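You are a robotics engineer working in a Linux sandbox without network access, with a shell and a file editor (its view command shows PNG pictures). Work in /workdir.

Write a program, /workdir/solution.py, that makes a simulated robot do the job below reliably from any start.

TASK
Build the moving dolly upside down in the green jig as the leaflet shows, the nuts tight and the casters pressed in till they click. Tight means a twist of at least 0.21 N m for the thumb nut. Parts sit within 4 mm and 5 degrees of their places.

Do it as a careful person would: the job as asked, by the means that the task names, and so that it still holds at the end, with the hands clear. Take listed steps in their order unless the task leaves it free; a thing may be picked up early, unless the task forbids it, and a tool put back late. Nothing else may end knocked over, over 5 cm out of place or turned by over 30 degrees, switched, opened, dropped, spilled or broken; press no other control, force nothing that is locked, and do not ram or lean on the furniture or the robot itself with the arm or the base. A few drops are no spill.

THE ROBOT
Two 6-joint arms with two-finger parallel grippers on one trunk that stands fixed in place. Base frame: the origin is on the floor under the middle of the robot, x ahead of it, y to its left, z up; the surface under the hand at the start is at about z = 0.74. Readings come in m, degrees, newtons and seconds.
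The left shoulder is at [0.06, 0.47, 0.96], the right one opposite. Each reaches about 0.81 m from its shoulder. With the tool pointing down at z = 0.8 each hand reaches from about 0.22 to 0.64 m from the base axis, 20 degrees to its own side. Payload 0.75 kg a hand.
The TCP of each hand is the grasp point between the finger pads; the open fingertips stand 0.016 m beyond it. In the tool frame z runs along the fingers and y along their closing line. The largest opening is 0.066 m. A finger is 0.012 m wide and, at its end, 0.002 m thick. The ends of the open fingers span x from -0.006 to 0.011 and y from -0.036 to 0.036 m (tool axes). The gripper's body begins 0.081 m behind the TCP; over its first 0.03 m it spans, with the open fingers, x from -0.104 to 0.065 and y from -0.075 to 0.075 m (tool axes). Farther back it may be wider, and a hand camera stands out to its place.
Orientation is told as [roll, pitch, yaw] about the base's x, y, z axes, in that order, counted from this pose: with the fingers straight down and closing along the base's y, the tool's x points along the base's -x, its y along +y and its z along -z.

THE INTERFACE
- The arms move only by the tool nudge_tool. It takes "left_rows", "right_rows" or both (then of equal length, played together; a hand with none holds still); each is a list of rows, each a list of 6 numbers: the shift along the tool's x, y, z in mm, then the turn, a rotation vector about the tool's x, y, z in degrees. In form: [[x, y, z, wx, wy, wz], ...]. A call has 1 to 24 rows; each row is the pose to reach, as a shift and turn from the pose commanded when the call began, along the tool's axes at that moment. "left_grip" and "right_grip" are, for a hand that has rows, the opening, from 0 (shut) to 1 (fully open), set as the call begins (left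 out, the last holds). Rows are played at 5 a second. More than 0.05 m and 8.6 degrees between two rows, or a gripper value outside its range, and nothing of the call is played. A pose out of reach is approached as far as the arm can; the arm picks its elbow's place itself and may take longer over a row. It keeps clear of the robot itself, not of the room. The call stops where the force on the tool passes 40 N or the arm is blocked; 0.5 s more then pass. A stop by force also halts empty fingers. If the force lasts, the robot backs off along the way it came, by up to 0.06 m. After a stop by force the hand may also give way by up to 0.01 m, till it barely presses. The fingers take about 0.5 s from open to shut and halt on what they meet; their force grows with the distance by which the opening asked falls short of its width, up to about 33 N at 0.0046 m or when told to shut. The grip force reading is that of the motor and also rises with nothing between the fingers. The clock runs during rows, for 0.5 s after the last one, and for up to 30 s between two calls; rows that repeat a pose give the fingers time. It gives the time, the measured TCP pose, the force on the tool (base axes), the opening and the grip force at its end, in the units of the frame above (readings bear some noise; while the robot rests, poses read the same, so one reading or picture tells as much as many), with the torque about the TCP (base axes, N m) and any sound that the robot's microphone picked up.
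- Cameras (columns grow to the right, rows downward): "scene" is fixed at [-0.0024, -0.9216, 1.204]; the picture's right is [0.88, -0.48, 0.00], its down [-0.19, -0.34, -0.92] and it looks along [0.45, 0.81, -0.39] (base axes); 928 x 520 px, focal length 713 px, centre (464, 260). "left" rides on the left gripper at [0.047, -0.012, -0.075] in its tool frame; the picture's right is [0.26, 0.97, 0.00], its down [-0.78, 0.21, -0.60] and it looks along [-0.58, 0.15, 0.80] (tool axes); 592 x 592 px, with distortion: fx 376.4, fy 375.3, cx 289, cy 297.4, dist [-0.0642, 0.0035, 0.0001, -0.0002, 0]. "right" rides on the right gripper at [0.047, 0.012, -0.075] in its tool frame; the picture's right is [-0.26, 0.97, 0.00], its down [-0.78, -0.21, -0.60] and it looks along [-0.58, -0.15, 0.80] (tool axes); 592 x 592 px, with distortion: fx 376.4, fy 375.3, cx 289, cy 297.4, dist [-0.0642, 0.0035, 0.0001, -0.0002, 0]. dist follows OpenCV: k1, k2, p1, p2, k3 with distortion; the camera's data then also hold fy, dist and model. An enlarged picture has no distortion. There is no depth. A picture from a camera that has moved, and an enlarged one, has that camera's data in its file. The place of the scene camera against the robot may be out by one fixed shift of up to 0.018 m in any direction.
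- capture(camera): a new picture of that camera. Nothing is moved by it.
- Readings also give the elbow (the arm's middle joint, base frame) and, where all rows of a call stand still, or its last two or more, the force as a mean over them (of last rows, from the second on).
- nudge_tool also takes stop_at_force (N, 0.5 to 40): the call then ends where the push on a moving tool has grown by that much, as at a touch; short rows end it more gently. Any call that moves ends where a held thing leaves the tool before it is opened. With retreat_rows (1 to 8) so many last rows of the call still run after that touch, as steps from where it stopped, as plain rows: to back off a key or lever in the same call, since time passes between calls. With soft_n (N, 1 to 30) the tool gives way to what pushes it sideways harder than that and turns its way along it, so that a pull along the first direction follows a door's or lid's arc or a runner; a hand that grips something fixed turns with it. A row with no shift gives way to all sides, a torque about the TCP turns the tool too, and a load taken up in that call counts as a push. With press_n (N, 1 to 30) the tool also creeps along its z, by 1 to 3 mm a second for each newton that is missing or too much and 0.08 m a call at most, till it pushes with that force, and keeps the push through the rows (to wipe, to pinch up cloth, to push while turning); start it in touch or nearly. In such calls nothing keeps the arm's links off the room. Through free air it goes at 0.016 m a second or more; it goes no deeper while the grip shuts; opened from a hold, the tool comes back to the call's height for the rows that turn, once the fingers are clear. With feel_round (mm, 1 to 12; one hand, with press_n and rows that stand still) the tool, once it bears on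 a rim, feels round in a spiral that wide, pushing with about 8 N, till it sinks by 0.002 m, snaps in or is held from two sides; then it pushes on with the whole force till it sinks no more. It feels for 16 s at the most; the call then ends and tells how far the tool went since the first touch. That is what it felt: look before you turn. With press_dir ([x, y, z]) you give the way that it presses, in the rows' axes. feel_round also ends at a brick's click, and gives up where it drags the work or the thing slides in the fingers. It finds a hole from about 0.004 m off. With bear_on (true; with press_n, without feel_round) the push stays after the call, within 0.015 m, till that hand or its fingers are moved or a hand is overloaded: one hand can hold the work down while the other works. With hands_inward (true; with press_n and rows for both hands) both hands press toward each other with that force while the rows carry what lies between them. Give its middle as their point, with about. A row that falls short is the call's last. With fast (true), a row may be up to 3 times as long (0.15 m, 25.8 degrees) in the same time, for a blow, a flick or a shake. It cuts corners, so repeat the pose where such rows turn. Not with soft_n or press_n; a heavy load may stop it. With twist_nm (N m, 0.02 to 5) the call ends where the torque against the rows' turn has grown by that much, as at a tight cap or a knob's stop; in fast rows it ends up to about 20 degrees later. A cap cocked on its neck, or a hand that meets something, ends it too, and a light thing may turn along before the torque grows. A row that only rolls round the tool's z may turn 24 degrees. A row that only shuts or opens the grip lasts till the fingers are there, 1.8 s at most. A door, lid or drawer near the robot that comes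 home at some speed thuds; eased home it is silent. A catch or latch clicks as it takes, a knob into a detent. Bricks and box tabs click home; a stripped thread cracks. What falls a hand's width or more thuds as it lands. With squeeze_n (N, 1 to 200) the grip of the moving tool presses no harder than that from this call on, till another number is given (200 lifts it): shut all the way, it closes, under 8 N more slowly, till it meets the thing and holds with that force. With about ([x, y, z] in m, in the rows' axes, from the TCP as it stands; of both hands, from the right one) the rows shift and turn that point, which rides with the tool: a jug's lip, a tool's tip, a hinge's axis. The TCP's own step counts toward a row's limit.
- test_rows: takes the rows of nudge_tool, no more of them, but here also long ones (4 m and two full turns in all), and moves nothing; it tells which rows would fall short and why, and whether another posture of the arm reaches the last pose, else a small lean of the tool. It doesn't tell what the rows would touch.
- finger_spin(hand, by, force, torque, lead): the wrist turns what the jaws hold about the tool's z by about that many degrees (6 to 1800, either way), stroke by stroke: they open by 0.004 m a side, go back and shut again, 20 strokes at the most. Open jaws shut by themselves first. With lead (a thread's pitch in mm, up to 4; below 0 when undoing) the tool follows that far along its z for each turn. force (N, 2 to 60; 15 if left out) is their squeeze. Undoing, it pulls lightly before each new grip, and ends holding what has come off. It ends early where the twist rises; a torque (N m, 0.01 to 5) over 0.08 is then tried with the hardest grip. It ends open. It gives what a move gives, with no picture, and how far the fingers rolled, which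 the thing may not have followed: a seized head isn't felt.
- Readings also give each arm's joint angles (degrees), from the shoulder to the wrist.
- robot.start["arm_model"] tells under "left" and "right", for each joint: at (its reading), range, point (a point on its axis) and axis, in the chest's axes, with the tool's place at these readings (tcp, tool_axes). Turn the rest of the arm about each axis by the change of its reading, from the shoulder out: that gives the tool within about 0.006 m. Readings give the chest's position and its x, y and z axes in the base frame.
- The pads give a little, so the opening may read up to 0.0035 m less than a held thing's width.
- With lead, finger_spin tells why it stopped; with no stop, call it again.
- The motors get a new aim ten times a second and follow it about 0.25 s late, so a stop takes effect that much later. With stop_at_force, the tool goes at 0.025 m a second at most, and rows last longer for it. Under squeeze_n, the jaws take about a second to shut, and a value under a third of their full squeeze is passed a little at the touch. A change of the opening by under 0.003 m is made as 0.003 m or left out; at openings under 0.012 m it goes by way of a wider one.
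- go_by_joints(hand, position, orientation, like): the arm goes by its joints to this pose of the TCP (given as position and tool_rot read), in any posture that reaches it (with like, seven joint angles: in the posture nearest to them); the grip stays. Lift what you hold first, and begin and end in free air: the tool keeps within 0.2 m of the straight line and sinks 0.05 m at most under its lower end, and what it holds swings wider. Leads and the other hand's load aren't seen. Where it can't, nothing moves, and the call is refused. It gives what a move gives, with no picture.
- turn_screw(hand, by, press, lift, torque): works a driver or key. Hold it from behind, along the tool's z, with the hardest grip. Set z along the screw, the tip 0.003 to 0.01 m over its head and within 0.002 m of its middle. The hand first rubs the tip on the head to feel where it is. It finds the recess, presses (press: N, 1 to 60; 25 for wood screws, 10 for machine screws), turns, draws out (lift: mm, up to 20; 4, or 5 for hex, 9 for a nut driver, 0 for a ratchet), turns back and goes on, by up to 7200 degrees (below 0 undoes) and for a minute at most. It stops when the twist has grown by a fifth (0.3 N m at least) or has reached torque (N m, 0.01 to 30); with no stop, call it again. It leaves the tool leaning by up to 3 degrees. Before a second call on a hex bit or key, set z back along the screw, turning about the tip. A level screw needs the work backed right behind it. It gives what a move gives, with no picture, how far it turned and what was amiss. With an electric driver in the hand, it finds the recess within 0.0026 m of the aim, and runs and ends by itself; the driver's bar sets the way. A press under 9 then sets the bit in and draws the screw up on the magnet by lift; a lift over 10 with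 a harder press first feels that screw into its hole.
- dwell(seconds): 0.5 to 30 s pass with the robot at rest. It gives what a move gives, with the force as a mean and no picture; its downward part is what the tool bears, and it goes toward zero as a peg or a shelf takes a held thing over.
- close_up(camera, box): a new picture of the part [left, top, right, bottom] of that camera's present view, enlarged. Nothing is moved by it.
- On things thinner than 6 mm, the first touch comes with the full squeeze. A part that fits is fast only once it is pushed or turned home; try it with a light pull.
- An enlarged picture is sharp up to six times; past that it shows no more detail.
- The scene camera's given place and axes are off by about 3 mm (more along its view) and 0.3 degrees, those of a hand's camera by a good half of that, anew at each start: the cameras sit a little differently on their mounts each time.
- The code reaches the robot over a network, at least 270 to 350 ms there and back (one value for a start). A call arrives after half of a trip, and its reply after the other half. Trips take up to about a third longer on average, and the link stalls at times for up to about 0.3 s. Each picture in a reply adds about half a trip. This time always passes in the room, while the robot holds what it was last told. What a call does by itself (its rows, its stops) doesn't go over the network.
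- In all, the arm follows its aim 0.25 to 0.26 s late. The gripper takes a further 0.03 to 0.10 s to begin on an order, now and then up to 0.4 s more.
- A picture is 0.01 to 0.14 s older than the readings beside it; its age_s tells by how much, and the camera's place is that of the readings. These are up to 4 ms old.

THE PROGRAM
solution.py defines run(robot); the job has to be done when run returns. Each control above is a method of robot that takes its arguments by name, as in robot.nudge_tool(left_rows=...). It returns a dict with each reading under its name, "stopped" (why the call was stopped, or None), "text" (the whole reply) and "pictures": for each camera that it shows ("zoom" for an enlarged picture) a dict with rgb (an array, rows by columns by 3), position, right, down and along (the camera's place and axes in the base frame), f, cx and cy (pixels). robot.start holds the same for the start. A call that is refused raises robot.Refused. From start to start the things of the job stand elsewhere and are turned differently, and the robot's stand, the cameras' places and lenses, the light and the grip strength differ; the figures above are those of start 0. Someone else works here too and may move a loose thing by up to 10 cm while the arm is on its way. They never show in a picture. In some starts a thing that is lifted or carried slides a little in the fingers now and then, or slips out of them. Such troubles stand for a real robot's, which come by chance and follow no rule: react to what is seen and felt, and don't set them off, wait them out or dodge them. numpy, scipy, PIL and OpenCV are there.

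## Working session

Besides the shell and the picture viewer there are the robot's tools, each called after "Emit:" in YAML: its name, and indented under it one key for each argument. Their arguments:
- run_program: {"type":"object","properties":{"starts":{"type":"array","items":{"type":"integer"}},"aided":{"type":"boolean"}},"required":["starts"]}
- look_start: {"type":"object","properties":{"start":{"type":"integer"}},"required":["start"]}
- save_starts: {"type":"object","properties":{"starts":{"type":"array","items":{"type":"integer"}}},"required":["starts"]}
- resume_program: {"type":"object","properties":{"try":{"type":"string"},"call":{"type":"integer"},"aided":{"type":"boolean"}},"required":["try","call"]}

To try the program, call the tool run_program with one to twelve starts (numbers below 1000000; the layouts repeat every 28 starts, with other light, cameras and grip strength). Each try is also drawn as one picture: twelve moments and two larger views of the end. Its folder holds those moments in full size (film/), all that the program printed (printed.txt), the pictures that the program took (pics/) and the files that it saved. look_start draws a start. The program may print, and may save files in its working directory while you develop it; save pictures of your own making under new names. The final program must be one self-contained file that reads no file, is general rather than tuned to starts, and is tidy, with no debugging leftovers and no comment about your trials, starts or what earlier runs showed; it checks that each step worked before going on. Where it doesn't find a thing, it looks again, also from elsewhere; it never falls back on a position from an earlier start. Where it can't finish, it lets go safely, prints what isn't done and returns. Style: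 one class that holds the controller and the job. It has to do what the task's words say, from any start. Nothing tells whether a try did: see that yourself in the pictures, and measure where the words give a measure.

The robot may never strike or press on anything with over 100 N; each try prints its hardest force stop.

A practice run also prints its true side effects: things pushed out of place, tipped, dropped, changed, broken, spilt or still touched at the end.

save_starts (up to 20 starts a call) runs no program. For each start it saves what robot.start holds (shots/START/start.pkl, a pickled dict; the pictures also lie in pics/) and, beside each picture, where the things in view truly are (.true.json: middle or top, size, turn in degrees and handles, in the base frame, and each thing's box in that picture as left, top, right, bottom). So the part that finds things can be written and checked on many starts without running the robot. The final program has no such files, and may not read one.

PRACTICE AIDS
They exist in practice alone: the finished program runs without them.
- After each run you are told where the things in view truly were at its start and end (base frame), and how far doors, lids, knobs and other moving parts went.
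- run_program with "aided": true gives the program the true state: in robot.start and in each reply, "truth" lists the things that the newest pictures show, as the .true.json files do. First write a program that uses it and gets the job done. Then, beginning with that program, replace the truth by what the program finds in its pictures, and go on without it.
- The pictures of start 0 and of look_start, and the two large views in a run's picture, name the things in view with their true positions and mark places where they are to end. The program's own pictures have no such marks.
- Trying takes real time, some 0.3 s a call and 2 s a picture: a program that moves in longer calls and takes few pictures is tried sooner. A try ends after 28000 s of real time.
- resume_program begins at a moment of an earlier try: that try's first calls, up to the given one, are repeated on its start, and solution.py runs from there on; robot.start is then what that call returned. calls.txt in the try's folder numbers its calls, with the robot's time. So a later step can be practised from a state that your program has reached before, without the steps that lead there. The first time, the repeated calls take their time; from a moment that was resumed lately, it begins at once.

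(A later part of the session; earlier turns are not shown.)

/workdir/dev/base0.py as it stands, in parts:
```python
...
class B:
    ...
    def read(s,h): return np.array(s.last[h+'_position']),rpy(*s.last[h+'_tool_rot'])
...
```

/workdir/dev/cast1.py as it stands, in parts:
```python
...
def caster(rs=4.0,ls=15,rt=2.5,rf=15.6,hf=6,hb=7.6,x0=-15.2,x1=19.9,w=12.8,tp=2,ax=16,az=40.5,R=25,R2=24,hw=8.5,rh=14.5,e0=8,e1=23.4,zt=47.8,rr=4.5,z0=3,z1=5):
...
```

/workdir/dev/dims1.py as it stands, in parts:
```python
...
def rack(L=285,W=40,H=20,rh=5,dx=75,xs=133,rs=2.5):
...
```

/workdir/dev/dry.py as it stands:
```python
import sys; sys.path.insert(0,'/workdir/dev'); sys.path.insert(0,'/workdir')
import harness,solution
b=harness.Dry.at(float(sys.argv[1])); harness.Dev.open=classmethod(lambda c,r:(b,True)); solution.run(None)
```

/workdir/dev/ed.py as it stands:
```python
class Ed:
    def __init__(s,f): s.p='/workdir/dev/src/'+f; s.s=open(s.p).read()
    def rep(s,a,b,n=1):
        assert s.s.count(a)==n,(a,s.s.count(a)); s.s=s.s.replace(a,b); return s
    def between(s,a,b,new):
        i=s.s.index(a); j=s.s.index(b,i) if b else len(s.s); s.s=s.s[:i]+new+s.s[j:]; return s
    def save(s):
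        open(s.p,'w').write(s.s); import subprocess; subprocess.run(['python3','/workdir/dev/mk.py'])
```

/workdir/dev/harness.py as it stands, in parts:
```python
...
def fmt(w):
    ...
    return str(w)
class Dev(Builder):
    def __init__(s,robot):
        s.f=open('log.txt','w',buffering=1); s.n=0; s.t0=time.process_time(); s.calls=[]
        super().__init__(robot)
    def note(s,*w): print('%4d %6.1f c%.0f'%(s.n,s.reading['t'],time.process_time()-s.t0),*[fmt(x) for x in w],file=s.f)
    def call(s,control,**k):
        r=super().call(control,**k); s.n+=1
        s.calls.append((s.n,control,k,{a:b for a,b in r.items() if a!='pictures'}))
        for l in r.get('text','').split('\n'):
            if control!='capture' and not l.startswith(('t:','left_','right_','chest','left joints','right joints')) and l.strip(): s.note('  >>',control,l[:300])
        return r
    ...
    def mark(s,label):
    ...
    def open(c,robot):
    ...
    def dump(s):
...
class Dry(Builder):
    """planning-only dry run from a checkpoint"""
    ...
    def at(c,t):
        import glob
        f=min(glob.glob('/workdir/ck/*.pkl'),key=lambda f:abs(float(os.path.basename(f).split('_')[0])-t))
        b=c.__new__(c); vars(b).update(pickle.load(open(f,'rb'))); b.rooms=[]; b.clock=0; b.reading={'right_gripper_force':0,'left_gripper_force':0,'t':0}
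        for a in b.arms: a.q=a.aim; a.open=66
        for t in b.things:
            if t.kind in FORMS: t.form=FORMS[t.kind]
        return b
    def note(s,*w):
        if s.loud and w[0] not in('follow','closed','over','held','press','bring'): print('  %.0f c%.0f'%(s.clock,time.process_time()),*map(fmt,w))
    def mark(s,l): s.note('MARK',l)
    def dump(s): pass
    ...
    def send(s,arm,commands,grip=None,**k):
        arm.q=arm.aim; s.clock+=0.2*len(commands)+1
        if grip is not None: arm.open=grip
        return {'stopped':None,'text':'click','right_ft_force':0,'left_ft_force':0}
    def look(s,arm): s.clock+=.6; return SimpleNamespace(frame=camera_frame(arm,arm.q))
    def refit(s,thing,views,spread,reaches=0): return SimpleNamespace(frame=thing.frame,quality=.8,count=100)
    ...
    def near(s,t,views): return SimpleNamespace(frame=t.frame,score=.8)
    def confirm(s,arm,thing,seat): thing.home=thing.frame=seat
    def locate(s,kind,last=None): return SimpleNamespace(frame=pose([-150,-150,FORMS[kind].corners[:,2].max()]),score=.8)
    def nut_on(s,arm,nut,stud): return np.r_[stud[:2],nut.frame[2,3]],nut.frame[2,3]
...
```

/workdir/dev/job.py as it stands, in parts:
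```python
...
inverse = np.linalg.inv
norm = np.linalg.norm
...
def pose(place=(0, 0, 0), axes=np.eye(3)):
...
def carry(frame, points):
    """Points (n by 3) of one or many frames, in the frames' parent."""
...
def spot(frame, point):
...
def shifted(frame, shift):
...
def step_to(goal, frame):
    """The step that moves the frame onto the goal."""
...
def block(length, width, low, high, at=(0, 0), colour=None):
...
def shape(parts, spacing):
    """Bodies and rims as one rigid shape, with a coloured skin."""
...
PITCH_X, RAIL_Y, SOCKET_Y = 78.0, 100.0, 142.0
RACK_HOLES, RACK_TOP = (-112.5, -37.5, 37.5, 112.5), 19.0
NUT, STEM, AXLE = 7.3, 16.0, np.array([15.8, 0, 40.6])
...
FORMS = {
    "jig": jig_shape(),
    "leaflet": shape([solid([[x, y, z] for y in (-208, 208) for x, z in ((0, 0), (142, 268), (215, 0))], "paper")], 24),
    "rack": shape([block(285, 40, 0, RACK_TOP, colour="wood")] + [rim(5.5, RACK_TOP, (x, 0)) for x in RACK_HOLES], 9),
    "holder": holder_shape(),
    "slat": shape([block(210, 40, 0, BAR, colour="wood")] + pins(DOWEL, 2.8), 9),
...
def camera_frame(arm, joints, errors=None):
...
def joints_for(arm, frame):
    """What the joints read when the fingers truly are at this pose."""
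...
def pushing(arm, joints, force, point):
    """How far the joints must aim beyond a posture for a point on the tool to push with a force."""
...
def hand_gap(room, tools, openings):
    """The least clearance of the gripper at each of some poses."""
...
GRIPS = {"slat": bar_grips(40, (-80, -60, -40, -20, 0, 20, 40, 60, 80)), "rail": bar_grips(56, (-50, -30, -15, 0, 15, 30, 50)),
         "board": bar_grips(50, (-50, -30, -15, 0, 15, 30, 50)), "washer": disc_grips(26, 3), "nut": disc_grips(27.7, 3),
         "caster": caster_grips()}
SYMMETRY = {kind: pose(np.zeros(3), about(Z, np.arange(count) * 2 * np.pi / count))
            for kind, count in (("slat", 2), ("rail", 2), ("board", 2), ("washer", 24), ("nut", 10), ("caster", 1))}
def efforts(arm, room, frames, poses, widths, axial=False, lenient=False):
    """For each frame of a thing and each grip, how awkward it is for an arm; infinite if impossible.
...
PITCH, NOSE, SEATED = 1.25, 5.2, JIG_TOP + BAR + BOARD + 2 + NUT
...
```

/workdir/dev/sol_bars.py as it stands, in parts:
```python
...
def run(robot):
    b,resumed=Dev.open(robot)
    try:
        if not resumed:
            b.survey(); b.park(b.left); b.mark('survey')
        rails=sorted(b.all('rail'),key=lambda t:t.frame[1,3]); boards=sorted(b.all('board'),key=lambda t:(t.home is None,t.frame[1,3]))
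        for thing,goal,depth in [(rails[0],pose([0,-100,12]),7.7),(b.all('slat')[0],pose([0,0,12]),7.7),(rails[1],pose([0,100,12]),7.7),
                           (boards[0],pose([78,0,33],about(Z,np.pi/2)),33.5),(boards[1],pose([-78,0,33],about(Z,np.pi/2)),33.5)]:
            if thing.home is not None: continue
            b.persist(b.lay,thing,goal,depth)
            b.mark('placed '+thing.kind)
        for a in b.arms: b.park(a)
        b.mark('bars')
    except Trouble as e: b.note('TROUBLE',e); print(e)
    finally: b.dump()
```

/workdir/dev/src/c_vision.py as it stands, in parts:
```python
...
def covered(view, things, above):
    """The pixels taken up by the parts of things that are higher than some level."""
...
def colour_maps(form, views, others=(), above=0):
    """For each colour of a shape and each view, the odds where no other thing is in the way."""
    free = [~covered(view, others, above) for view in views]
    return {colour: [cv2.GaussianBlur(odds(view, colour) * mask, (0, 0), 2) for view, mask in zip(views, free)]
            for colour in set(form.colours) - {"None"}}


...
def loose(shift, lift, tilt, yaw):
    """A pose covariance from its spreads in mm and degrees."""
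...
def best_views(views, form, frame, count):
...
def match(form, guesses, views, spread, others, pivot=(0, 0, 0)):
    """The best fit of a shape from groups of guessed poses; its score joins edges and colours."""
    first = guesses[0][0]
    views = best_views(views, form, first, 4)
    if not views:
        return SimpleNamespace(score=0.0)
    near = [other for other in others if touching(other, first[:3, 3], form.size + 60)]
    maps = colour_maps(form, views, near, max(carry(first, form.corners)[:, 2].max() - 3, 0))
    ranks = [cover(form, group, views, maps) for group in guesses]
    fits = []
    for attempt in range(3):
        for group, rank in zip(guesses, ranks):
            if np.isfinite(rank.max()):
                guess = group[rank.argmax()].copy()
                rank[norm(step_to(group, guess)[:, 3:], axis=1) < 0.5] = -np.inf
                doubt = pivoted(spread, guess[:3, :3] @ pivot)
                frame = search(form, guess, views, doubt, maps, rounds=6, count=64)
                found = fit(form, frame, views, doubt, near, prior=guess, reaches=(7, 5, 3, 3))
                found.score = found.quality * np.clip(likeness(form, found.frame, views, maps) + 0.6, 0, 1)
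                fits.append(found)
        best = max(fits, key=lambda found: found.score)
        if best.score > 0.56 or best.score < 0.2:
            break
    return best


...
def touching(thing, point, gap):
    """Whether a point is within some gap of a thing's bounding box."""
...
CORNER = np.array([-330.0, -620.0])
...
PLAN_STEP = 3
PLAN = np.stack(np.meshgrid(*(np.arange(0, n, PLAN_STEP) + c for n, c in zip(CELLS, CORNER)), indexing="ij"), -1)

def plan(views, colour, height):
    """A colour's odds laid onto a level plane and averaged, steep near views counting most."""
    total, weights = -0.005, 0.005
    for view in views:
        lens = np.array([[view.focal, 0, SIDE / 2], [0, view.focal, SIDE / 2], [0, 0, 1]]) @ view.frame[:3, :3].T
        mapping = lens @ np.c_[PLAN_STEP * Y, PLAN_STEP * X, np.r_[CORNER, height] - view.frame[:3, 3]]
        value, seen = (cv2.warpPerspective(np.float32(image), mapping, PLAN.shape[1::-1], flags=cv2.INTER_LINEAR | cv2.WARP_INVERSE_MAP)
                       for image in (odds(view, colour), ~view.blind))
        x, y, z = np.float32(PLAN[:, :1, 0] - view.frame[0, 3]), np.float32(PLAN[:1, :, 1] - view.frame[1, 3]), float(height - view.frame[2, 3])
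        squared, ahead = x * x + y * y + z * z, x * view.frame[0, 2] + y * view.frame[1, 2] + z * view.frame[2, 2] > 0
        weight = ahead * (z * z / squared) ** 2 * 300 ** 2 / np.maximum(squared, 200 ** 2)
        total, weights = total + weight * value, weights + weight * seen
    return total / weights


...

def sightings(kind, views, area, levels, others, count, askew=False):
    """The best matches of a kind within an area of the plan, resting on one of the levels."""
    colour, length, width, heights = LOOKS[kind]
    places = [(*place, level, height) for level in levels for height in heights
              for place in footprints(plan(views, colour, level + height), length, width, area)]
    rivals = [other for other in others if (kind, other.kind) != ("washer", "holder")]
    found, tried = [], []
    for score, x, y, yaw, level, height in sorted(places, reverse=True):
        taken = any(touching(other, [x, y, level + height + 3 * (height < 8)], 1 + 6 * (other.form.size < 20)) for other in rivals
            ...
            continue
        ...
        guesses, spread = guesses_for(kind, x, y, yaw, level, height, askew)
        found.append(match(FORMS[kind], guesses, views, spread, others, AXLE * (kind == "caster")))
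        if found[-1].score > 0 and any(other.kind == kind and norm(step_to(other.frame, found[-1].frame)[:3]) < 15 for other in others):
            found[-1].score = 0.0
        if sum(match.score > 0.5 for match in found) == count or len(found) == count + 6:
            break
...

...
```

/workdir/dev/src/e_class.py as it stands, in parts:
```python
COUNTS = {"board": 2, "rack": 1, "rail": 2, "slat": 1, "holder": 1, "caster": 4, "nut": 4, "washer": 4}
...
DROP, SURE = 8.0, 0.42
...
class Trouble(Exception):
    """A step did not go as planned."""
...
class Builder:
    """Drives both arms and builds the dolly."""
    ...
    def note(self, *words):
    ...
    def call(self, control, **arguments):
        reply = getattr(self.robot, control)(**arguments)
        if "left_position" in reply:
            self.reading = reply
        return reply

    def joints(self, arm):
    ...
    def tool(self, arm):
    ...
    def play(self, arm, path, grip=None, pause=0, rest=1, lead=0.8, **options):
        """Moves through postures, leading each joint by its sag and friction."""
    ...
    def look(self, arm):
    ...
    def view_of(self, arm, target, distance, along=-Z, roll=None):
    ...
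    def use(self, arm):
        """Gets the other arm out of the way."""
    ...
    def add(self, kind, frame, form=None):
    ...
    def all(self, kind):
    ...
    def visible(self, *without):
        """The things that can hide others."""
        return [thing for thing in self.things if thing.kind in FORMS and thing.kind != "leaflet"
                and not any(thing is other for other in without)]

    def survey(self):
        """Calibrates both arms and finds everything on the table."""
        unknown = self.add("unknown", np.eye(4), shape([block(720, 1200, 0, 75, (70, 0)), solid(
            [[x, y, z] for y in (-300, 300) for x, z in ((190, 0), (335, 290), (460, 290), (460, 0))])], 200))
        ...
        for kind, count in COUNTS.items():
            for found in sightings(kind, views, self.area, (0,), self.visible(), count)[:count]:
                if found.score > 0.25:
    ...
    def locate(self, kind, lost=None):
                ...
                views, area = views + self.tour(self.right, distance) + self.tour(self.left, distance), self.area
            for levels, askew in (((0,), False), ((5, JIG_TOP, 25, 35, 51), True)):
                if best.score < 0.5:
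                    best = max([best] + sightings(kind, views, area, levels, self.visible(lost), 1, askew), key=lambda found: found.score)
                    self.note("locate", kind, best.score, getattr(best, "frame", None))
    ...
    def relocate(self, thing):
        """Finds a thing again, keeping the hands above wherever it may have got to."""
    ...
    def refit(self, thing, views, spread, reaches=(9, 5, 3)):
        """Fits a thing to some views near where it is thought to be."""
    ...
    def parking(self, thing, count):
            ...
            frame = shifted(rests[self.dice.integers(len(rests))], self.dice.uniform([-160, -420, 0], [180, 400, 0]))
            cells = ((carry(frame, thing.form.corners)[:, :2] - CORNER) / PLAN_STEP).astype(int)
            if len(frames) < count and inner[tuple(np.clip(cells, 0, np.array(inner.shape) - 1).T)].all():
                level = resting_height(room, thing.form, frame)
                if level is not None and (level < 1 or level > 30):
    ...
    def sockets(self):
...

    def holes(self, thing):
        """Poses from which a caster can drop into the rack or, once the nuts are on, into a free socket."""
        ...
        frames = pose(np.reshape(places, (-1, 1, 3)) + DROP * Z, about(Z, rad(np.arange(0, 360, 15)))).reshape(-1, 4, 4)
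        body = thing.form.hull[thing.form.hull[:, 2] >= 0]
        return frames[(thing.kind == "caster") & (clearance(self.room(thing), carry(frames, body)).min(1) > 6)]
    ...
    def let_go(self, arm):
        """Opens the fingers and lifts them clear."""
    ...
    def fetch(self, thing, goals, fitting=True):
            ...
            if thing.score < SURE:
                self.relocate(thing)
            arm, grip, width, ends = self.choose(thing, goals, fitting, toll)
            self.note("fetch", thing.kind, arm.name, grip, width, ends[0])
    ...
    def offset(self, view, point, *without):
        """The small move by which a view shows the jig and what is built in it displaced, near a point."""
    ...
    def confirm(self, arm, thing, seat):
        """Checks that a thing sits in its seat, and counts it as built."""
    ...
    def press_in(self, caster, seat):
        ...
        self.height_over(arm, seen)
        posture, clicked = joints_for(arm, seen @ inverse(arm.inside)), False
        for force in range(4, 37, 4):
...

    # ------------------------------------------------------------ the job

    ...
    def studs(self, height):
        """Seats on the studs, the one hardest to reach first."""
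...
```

```bash
cd /workdir/dev; python3 - <<'EOF'
from ed import Ed
e=Ed('c_vision.py')
e.rep('''    free = [~covered(view, others, above) for view in views]
''','''    twins = [other for other in others if other.form is form and form.size < 100]
    free = [~covered(view, others, above) & ~covered(view, twins, 0) for view in views]
''')
e.between('''        found.append(match(FORMS[kind], guesses''','''        if sum(match.score''','''        found.append(match(FORMS[kind], guesses, views, spread, others, pivot))
        if found[-1].score > 0 and not possible(FORMS[kind], found[-1].frame, pivot, others):
            found[-1].score = 0.0
''')
e.rep('''    found, tried = [], []
''','''    found, tried, pivot = [], [], AXLE * (kind == "caster")
''')
e.rep('''def sightings(kind,''','''def possible(form, frame, middle, others):
    """Whether a pose is above the table, out of the leaflet and not that of a thing already known."""
    place = spot(frame, middle)
    return carry(frame, form.corners)[:, 2].min() > -6 and not any(
        touching(other, place, 0.1) if other.kind == "leaflet" else other.form is form and norm(spot(other.frame, middle) - place) < 15
        for other in others)


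def sightings(kind,''')
e.rep('''    near = [other for other in others if touching(other, first[:3, 3], form.size + 60)]
''','''    near = [other for other in others if other.kind != "leaflet" and touching(other, first[:3, 3], form.size + 60)]
''')
e.save()
e=Ed('e_class.py')
e.rep('''        reply = getattr(self.robot, control)(**arguments)
''','''        try:
            reply = getattr(self.robot, control)(**arguments)
        except self.robot.Refused as refusal:
            raise Trouble(f"{control} was refused: {refusal}") from refusal
''')
e.rep('''        return [thing for thing in self.things if thing.kind in FORMS and thing.kind != "leaflet"
                and not any(thing is other for other in without)]
''','''        return [thing for thing in self.things if thing.kind in FORMS and thing.kind != "leaflet"
                and not any(thing is other for other in without)]

    def known(self, *without):
        return self.visible(*without) + self.all("leaflet")
''')
e.rep("sightings(kind, views, self.area, (0,), self.visible(), count)","sightings(kind, views, self.area, (0,), self.known(), count)")
e.rep("sightings(kind, views, area, levels, self.visible(lost), 1, askew)","sightings(kind, views, area, levels, self.known(lost), 1, askew)")
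e.rep('''            for levels, askew in (((0,), False)''','''            for place in self.mouths() if kind == "caster" and best.score < 0.5 else ():
                guesses = pose(place + Z) @ SYMMETRY["washer"]
                if lookup_plan(area, place) and possible(FORMS[kind], guesses[0], np.zeros(3), self.visible(lost)):
                    best = max(best, match(FORMS[kind], [guesses], views, loose(1, 2, 3, 10), self.visible(lost)), key=lambda found: found.score)
            for levels, askew in (((0,), False)'''.replace("lookup_plan(area, place)","area[cell_of(place)]"))
e.between("    def holes(self, thing):","        body = thing.form.hull",'''    def mouths(self):
        """The holes that take a caster: those of the rack and, once the nuts are on, the sockets."""
        places = [spot(rack.frame, [x, 0, RACK_TOP]) for rack in self.all("rack") for x in RACK_HOLES]
        return places + self.sockets() * (sum(nut.home is not None for nut in self.all("nut")) == COUNTS["nut"])

    def holes(self, thing):
        """Poses from which a thing, if it is a caster, can drop into a free hole."""
        frames = (pose(np.reshape(self.mouths(), (-1, 1, 3)) + DROP * Z) @ SYMMETRY["washer"]).reshape(-1, 4, 4)
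''')
e.rep('''            cells = ((carry(frame, thing.form.corners)[:, :2] - CORNER) / PLAN_STEP).astype(int)
            if len(frames) < count and inner[tuple(np.clip(cells, 0, np.array(inner.shape) - 1).T)].all():
''','''            if len(frames) < count and inner[cell_of(carry(frame, thing.form.corners))].all():
''')
e.between("        posture, clicked = joints_for(arm, seen","    # ------------------------------------------------------------ the job",'''        posture = joints_for(arm, seen @ inverse(arm.inside))
        for force in range(4, 37, 3):
            reply = self.play(arm, [posture + pushing(arm, posture, -force * Z, seen[:3, 3])])
            self.note("press", force, reply[arm.name + "_ft_force"], step_to(self.tool(arm) @ arm.inside, seen))
            if "snap" in reply["text"] or "click" in reply["text"]:
                caster.home = seat
            if caster.home is not None or norm(reply[arm.name + "_ft_force"]) > 34:
                break
        self.play(arm, [posture + pushing(arm, posture, -share * force * Z, seen[:3, 3]) for share in (0.7, 0.4, 0.2, 0)])
        self.let_go(arm)
        caster.frame = seen
        if caster.home is None:
            raise Trouble("the caster does not click in")
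        self.confirm(arm, caster, seat)

''')
e.rep('''                    self.relocate(thing)
                return step''','''                    if thing.home is not None:
                        thing.frame = thing.home
                        return None
                    self.relocate(thing)
                return step''')
e.s+='''
    def inspect(self):
        """Looks over the dolly from its four corners and checks that its parts are in their places."""
        views = []
        for x, y in ((1, 1), (-1, 1), (1, -1), (-1, -1)):
            arm = self.left if y > 0 else self.right
            self.use(arm)
            views.append(self.view_of(arm, [PITCH_X * x, RAIL_Y * y, 40], 220, [0.3, -0.4 * y, -1]))
            views[-1].frame = inverse(self.offset(views[-1], [PITCH_X * x, RAIL_Y * y, 0])) @ views[-1].frame
        for thing in self.visible():
            if thing.kind in ("board", "nut", "caster") and thing.home is not None:
                found = self.refit(thing, best_views(views, thing.form, thing.frame, 2) or views, loose(3, 2, 2, 4))
                self.note("final", thing.kind, found.quality, step_to(found.frame, thing.home))
                if found.quality > SURE and norm(step_to(found.frame, thing.home)[:3]) > 4:
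                    raise Trouble(f"a {thing.kind} is out of its place")

    def build(self):
        """Does the leaflet's steps in their order and leaves the hands clear."""
        steps = {"finding the parts": self.survey, "the rails, the slat and the boards": self.lay_bars,
                 "the washers": self.lay_washers, "the nuts": self.screw_nuts, "the casters": self.press_casters,
                 "the last check": self.inspect}
        try:
            for name, step in list(steps.items()):
                step()
                del steps[name]
        except Trouble as trouble:
            print(f"Stopped because {trouble}. Not done: {'; '.join(steps)}.")
        for arm in self.arms:
            for step in (self.withdraw, self.withdraw, self.park):
                try:
                    step(arm)
                except Trouble as trouble:
                    print(f"While clearing the hands: {trouble}.")


def run(robot):
    Builder(robot).build()
'''
e.save()
Ed('c_vision.py').rep('''def plan(views, colour''','''def cell_of(points):
    """The index into the plan under some points."""
    return tuple(np.clip((points[..., :2] - CORNER) / PLAN_STEP, 0, np.array(PLAN.shape[:2]) - 1).astype(int).T)


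def plan(views, colour''').save()
s=open('harness.py').read()
s=s.replace("'left joints','right joints'))","'left joints','right joints','stops so far'))")
s=s.replace("        r=super().call(control,**k); s.n+=1\n","        if s.reading['t']>s.limit: raise Timeout()\n        r=super().call(control,**k); s.n+=1\n")
s=s.replace("class Dev(Builder):\n","class Timeout(Exception): pass\nclass Dev(Builder):\n    limit=2700\n")
open('harness.py','w').write(s)
EOF
cd /workdir; cat > solution.py <<'EOF'
import sys; sys.path.insert(0,'/workdir/dev')
from harness import *
def run(robot):
    b,resumed=Dev.open(robot)
    def marked(name):
        f=getattr(type(b),name)
        def g(s):
            if name=='survey' and resumed: return
            f(s); s.mark(name)
        setattr(type(b),name,g)
    for n in 'survey lay_bars lay_washers screw_nuts press_casters'.split(): marked(n)
    try: b.build()
    except Timeout: print('dev timeout')
    except Exception: traceback.print_exc(file=b.f) if hasattr(b,'f') else traceback.print_exc(); print('exception')
    finally: b.dump()
EOF
cp solution.py dev/sol_full.py
python3 - <<'EOF'
s=open('/workdir/dev/harness.py').read()
s=s.replace("    def confirm(s,arm,thing,seat): thing.home=thing.frame=seat\n","    def confirm(s,arm,thing,seat): thing.home=thing.frame=seat\n")
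s=s.replace("return {'stopped':None,'text':'click','right_ft_force':0,'left_ft_force':0}","return {'stopped':None,'text':'snap','right_ft_force':[0],'left_ft_force':[0]}")
s=s.replace("def look(s,arm): s.clock+=.6; return SimpleNamespace(frame=camera_frame(arm,arm.q))","def look(s,arm): s.clock+=.6; return SimpleNamespace(frame=camera_frame(arm,arm.q),focal=376,blind=np.zeros((640,640),bool))")
s=s.replace("        for t in b.things:\n            if t.kind in FORMS: t.form=FORMS[t.kind]\n        return b","        for t in b.things:\n            if t.kind in FORMS: t.form=FORMS[t.kind]\n        if not b.all('pedestal'): b.add('pedestal', pose(b.right.shoulder + b.right.errors[:3]), shape([block(220, 2000, -300, -35)], 200))\n        return b")
open('/workdir/dev/harness.py','w').write(s)
EOF
python3 dev/dry.py 410.4 2>&1 | grep -E 'DONE|TROUBLE|MARK|Error|File|Stopped|While|final' | cut -c1-150;  python3 dev/det2.py 011_start8 011_start6 011_start9 011_start11 2>&1 | cut -c1-260 | grep caster
```

```text
  0 c1 MARK lay_bars
  33 c6 DONE washer
  71 c7 DONE washer
  71 c11 TROUBLE no arm can take the washer where it has to go
  75 c15 TROUBLE no arm can take the washer where it has to go
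  75 c19 TROUBLE no arm can take the washer where it has to go
  75 c23 TROUBLE no arm can take the washer where it has to go
  75 c26 TROUBLE no arm can take the washer where it has to go
  75 c30 TROUBLE no arm can take the washer where it has to go
  75 c34 TROUBLE no arm can take the washer where it has to go
Stopped because no arm can take the washer where it has to go. Not done: the washers; the nuts; the casters; the last check.
  caster 0.64:@249,-315 0.59:1 0.57:1 0.54:1;  nut 0.69:1 0.67:1 0.66:1 0.63:0;  washer 0.78:1 0.76:1 0.76:1 0.73:1
  caster 0.71:1 0.67:@188,-325 0.63:2 0.31:8 | 0.23:@235,89;  nut 0.75:1 0.74:0 0.74:1 0.71:1;  washer 0.77:2 0.76:1 0.75:2 0.75:1
  caster 0.70:@113,-271 0.62:1 0.61:1 0.29:@-113,600;  nut 0.69:1 0.68:1 0.68:1 0.67:1;  washer 0.78:1 0.78:1 0.77:1 0.75:0
  caster 0.70:@-161,-121 0.66:1 0.63:1 0.51:12;  nut 0.75:1 0.74:1 0.72:1 0.69:1;  washer 0.75:1 0.75:1 0.75:1 0.74:1
```

```bash
cd /workdir; cat > /tmp/w1.py <<'EOF'
import sys; sys.path.insert(0,'/workdir/dev')
from harness import *
b=Dry.at(410.4); g=GRIPS['washer']
for w in b.all('washer'):
    room=b.room(w); fr=w.frame@SYMMETRY['washer']
    print(fmt(w.frame),[ (np.isfinite(c).sum(),c.min().round(1)) for c in [efforts(a,room,fr,g.poses,g.widths) for a in b.arms]], hand_gap(room,fr@g.poses[10],33).round(1).max())
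for seat in b.studs(SEATED-NUT-1):
    fr=shifted(seat,6*Z)@SYMMETRY['washer']
    print(fmt(seat),[ (np.isfinite(c).sum(),c.min().round(1)) for c in [efforts(a,room,fr,g.poses,g.widths) for a in b.arms]])
print(fmt(b.all('holder')[0].frame))
EOF
python3 /tmp/w1.py; W=150 dev/lg 024_start1 'fetch|refit washer|closed|laid' | head -30
```

```text
<34.5 -414.4 16.6 | 0.5 -0.3 -0.0> [(np.int64(402), np.float64(0.0)), (np.int64(0), np.float64(inf))] 7.0
<-25.5 -414.4 16.4 | 0.3 0.3 -0.0> [(np.int64(389), np.float64(0.0)), (np.int64(0), np.float64(inf))] 7.0
<77.3 100.1 52.0 | 0.0 0.0 0.0> [(np.int64(58), np.float64(3.1)), (np.int64(95), np.float64(2.3))]
<-78.7 100.8 52.0 | 0.0 0.0 0.0> [(np.int64(254), np.float64(1.7)), (np.int64(320), np.float64(1.2))]
<79.0 -99.5 52.0 | 0.0 0.0 0.0> [(np.int64(285), np.float64(1.4)), (np.int64(0), np.float64(inf))]
<-77.0 -99.1 52.0 | 0.0 0.0 0.0> [(np.int64(420), np.float64(0.8)), (np.int64(17), np.float64(6.0))]
<4.6 -414.4 0.2 | -0.2 -0.1 -0.0>
202 410s fetch washer right <1.0 0.0 13.0 | 180.0 0.0 180.0> <-77.0 -99.1 58.0 | 0.0 0.0 0.0>
204 413s refit washer 0.73 194 <34.7 -414.3 16.6 | 0.4 -0.4 0.0> [0.2 0.1 0.1 | -0.12 -0.14 0.04]
208 421s closed 24.80 32.60 [-0.6 0.3 -0.3 | 0.17 -0.28 0.14]
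225 447s refit washer 0.71 185 <-77.5 -100.7 52.6 | 0.3 0.7 -0.6> [-0.8 -0.8 1.7 | -0.20 -0.95 -0.02]
225 447s laid washer [-1.2 -1.0 0.3 | 0.14 0.40 -0.46]
225 447s fetch washer right <1.0 0.0 13.0 | 180.0 0.0 180.0> <79.0 -99.5 58.0 | 0.0 0.0 0.0>
227 452s refit washer 0.73 197 <-25.0 -414.1 16.6 | 0.1 0.0 -0.0> [0.5 0.3 0.2 | -0.14 -0.27 -0.02]
231 459s closed 24.80 32.80 [-1.5 -0.3 -0.2 | 0.47 -0.30 -0.30]
244 478s refit washer 0.71 192 <79.2 -99.1 53.3 | -0.1 -0.2 90.2> [0.1 -0.2 0.8 | 0.60 -0.12 0.04]
244 478s laid washer [-0.4 0.8 0.7 | -0.08 -0.22 0.10]
250 490s fetch washer right <0.1 0.0 13.2 | 180.0 5.0 15.0> <-78.7 100.8 58.0 | 0.0 0.0 0.0>
252 495s refit washer 0.64 197 <78.9 -416.8 13.5 | 7.1 -18.8 -1.4> [0.2 -0.4 -0.1 | 0.09 -0.28 -0.10]
256 502s closed 23.20 33.20 [0.5 0.3 0.2 | -0.24 -0.07 0.29]
270 526s refit washer 0.68 186 <-77.0 99.1 53.0 | 0.1 1.2 179.7> [0.6 0.1 2.2 | 0.13 -0.92 0.06]
270 526s laid washer [1.7 -1.8 1.0 | -0.08 -1.16 -0.28]
276 540s fetch washer right <1.5 -5.4 12.8 | 180.0 30.0 -75.0> <77.3 100.1 58.0 | 0.0 0.0 0.0>
279 562s refit washer 0.75 196 <-85.8 -413.8 16.9 | 0.7 0.8 -0.0> [-0.1 0.3 0.3 | 0.08 -0.51 -0.07]
283 569s closed 23.20 33.10 [-0.5 -0.7 -0.3 | -0.00 0.19 -0.21]
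297 592s refit washer 0.72 173 <79.1 99.9 54.6 | 0.4 -0.1 -59.5> [0.1 -0.4 0.4 | 0.34 0.06 0.05]
297 592s laid washer [0.4 -0.3 1.5 | 0.07 -0.19 0.48]
297 592s fetch nut right <-0.5 -0.9 13.0 | 180.0 0.0 60.0> <-77.0 -99.1 72.0 | 0.0 0.0 0.0>
304 607s closed 27.30 33.00 [-0.1 -0.5 0.2 | 0.35 -0.20 0.02]
```

```bash
cd /workdir; python3 - <<'EOF'
s=open('/workdir/dev/harness.py').read()
s=s.replace("frame=pose([-150,-150,FORMS[kind].corners[:,2].max()]),score=.8)","frame=pose([94.5-60*3*(len(s.all(kind))%2),-414.4,16.5]) if kind=='washer' else pose([150,-150,FORMS[kind].corners[:,2].max()]),score=.8)")
open('/workdir/dev/harness.py','w').write(s)
EOF
/usr/bin/time -v python3 dev/dry.py 410.4 2>&1 | grep -E 'DONE|TROUBLE|MARK|Error|File|Stopped|While|sweep|Maximum res' | cut -c1-150; free -m
```

```text
               total        used        free      shared  buff/cache   available
Mem:            3984         355        3349          13         508        3629
Swap:              0           0           0
```

```bash
cd /workdir; echo 'import resource; print("Maximum res",resource.getrusage(0).ru_maxrss/1000)' >> dev/dry.py; python3 dev/dry.py 410.4 2>&1 | grep -E 'DONE|TROUBLE|MARK|Error|File|Stopped|While|sweep|Maximum res' | cut -c1-150
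```

```text
  0 c1 MARK lay_bars
  33 c7 DONE washer
  71 c7 DONE washer
  104 c8 DONE washer
  135 c8 DONE washer
  135 c8 MARK lay_washers
  164 c9 sweep left <1.5 0.0 12.5 | 180.0 -40.0 180.0> [-344. -464.]
  392 c9 DONE nut
  429 c9 sweep right <-0.0 0.0 12.5 | 180.0 0.0 180.0> [-140. -456.]
  527 c9 DONE nut
  558 c10 sweep right <-0.0 0.0 12.5 | 180.0 0.0 180.0> [-168. -484.]
  655 c10 DONE nut
  685 c10 sweep right <-0.0 0.0 12.5 | 180.0 0.0 180.0> [-156. -472.]
  782 c11 DONE nut
  782 c11 MARK screw_nuts
  891 c16 DONE caster
  977 c20 DONE caster
  1097 c28 DONE caster
  1204 c35 DONE caster
  1204 c35 MARK press_casters
Maximum res 202.784
```

```bash
cd /workdir
rm -rf runs/0{02,03,04,05,06,07,08,09,10,12,13,14,15,16,17}_* ; df -h /workdir | tail -1
```

```text
/dev/vda        252G  3.0G   79G   4% /
```

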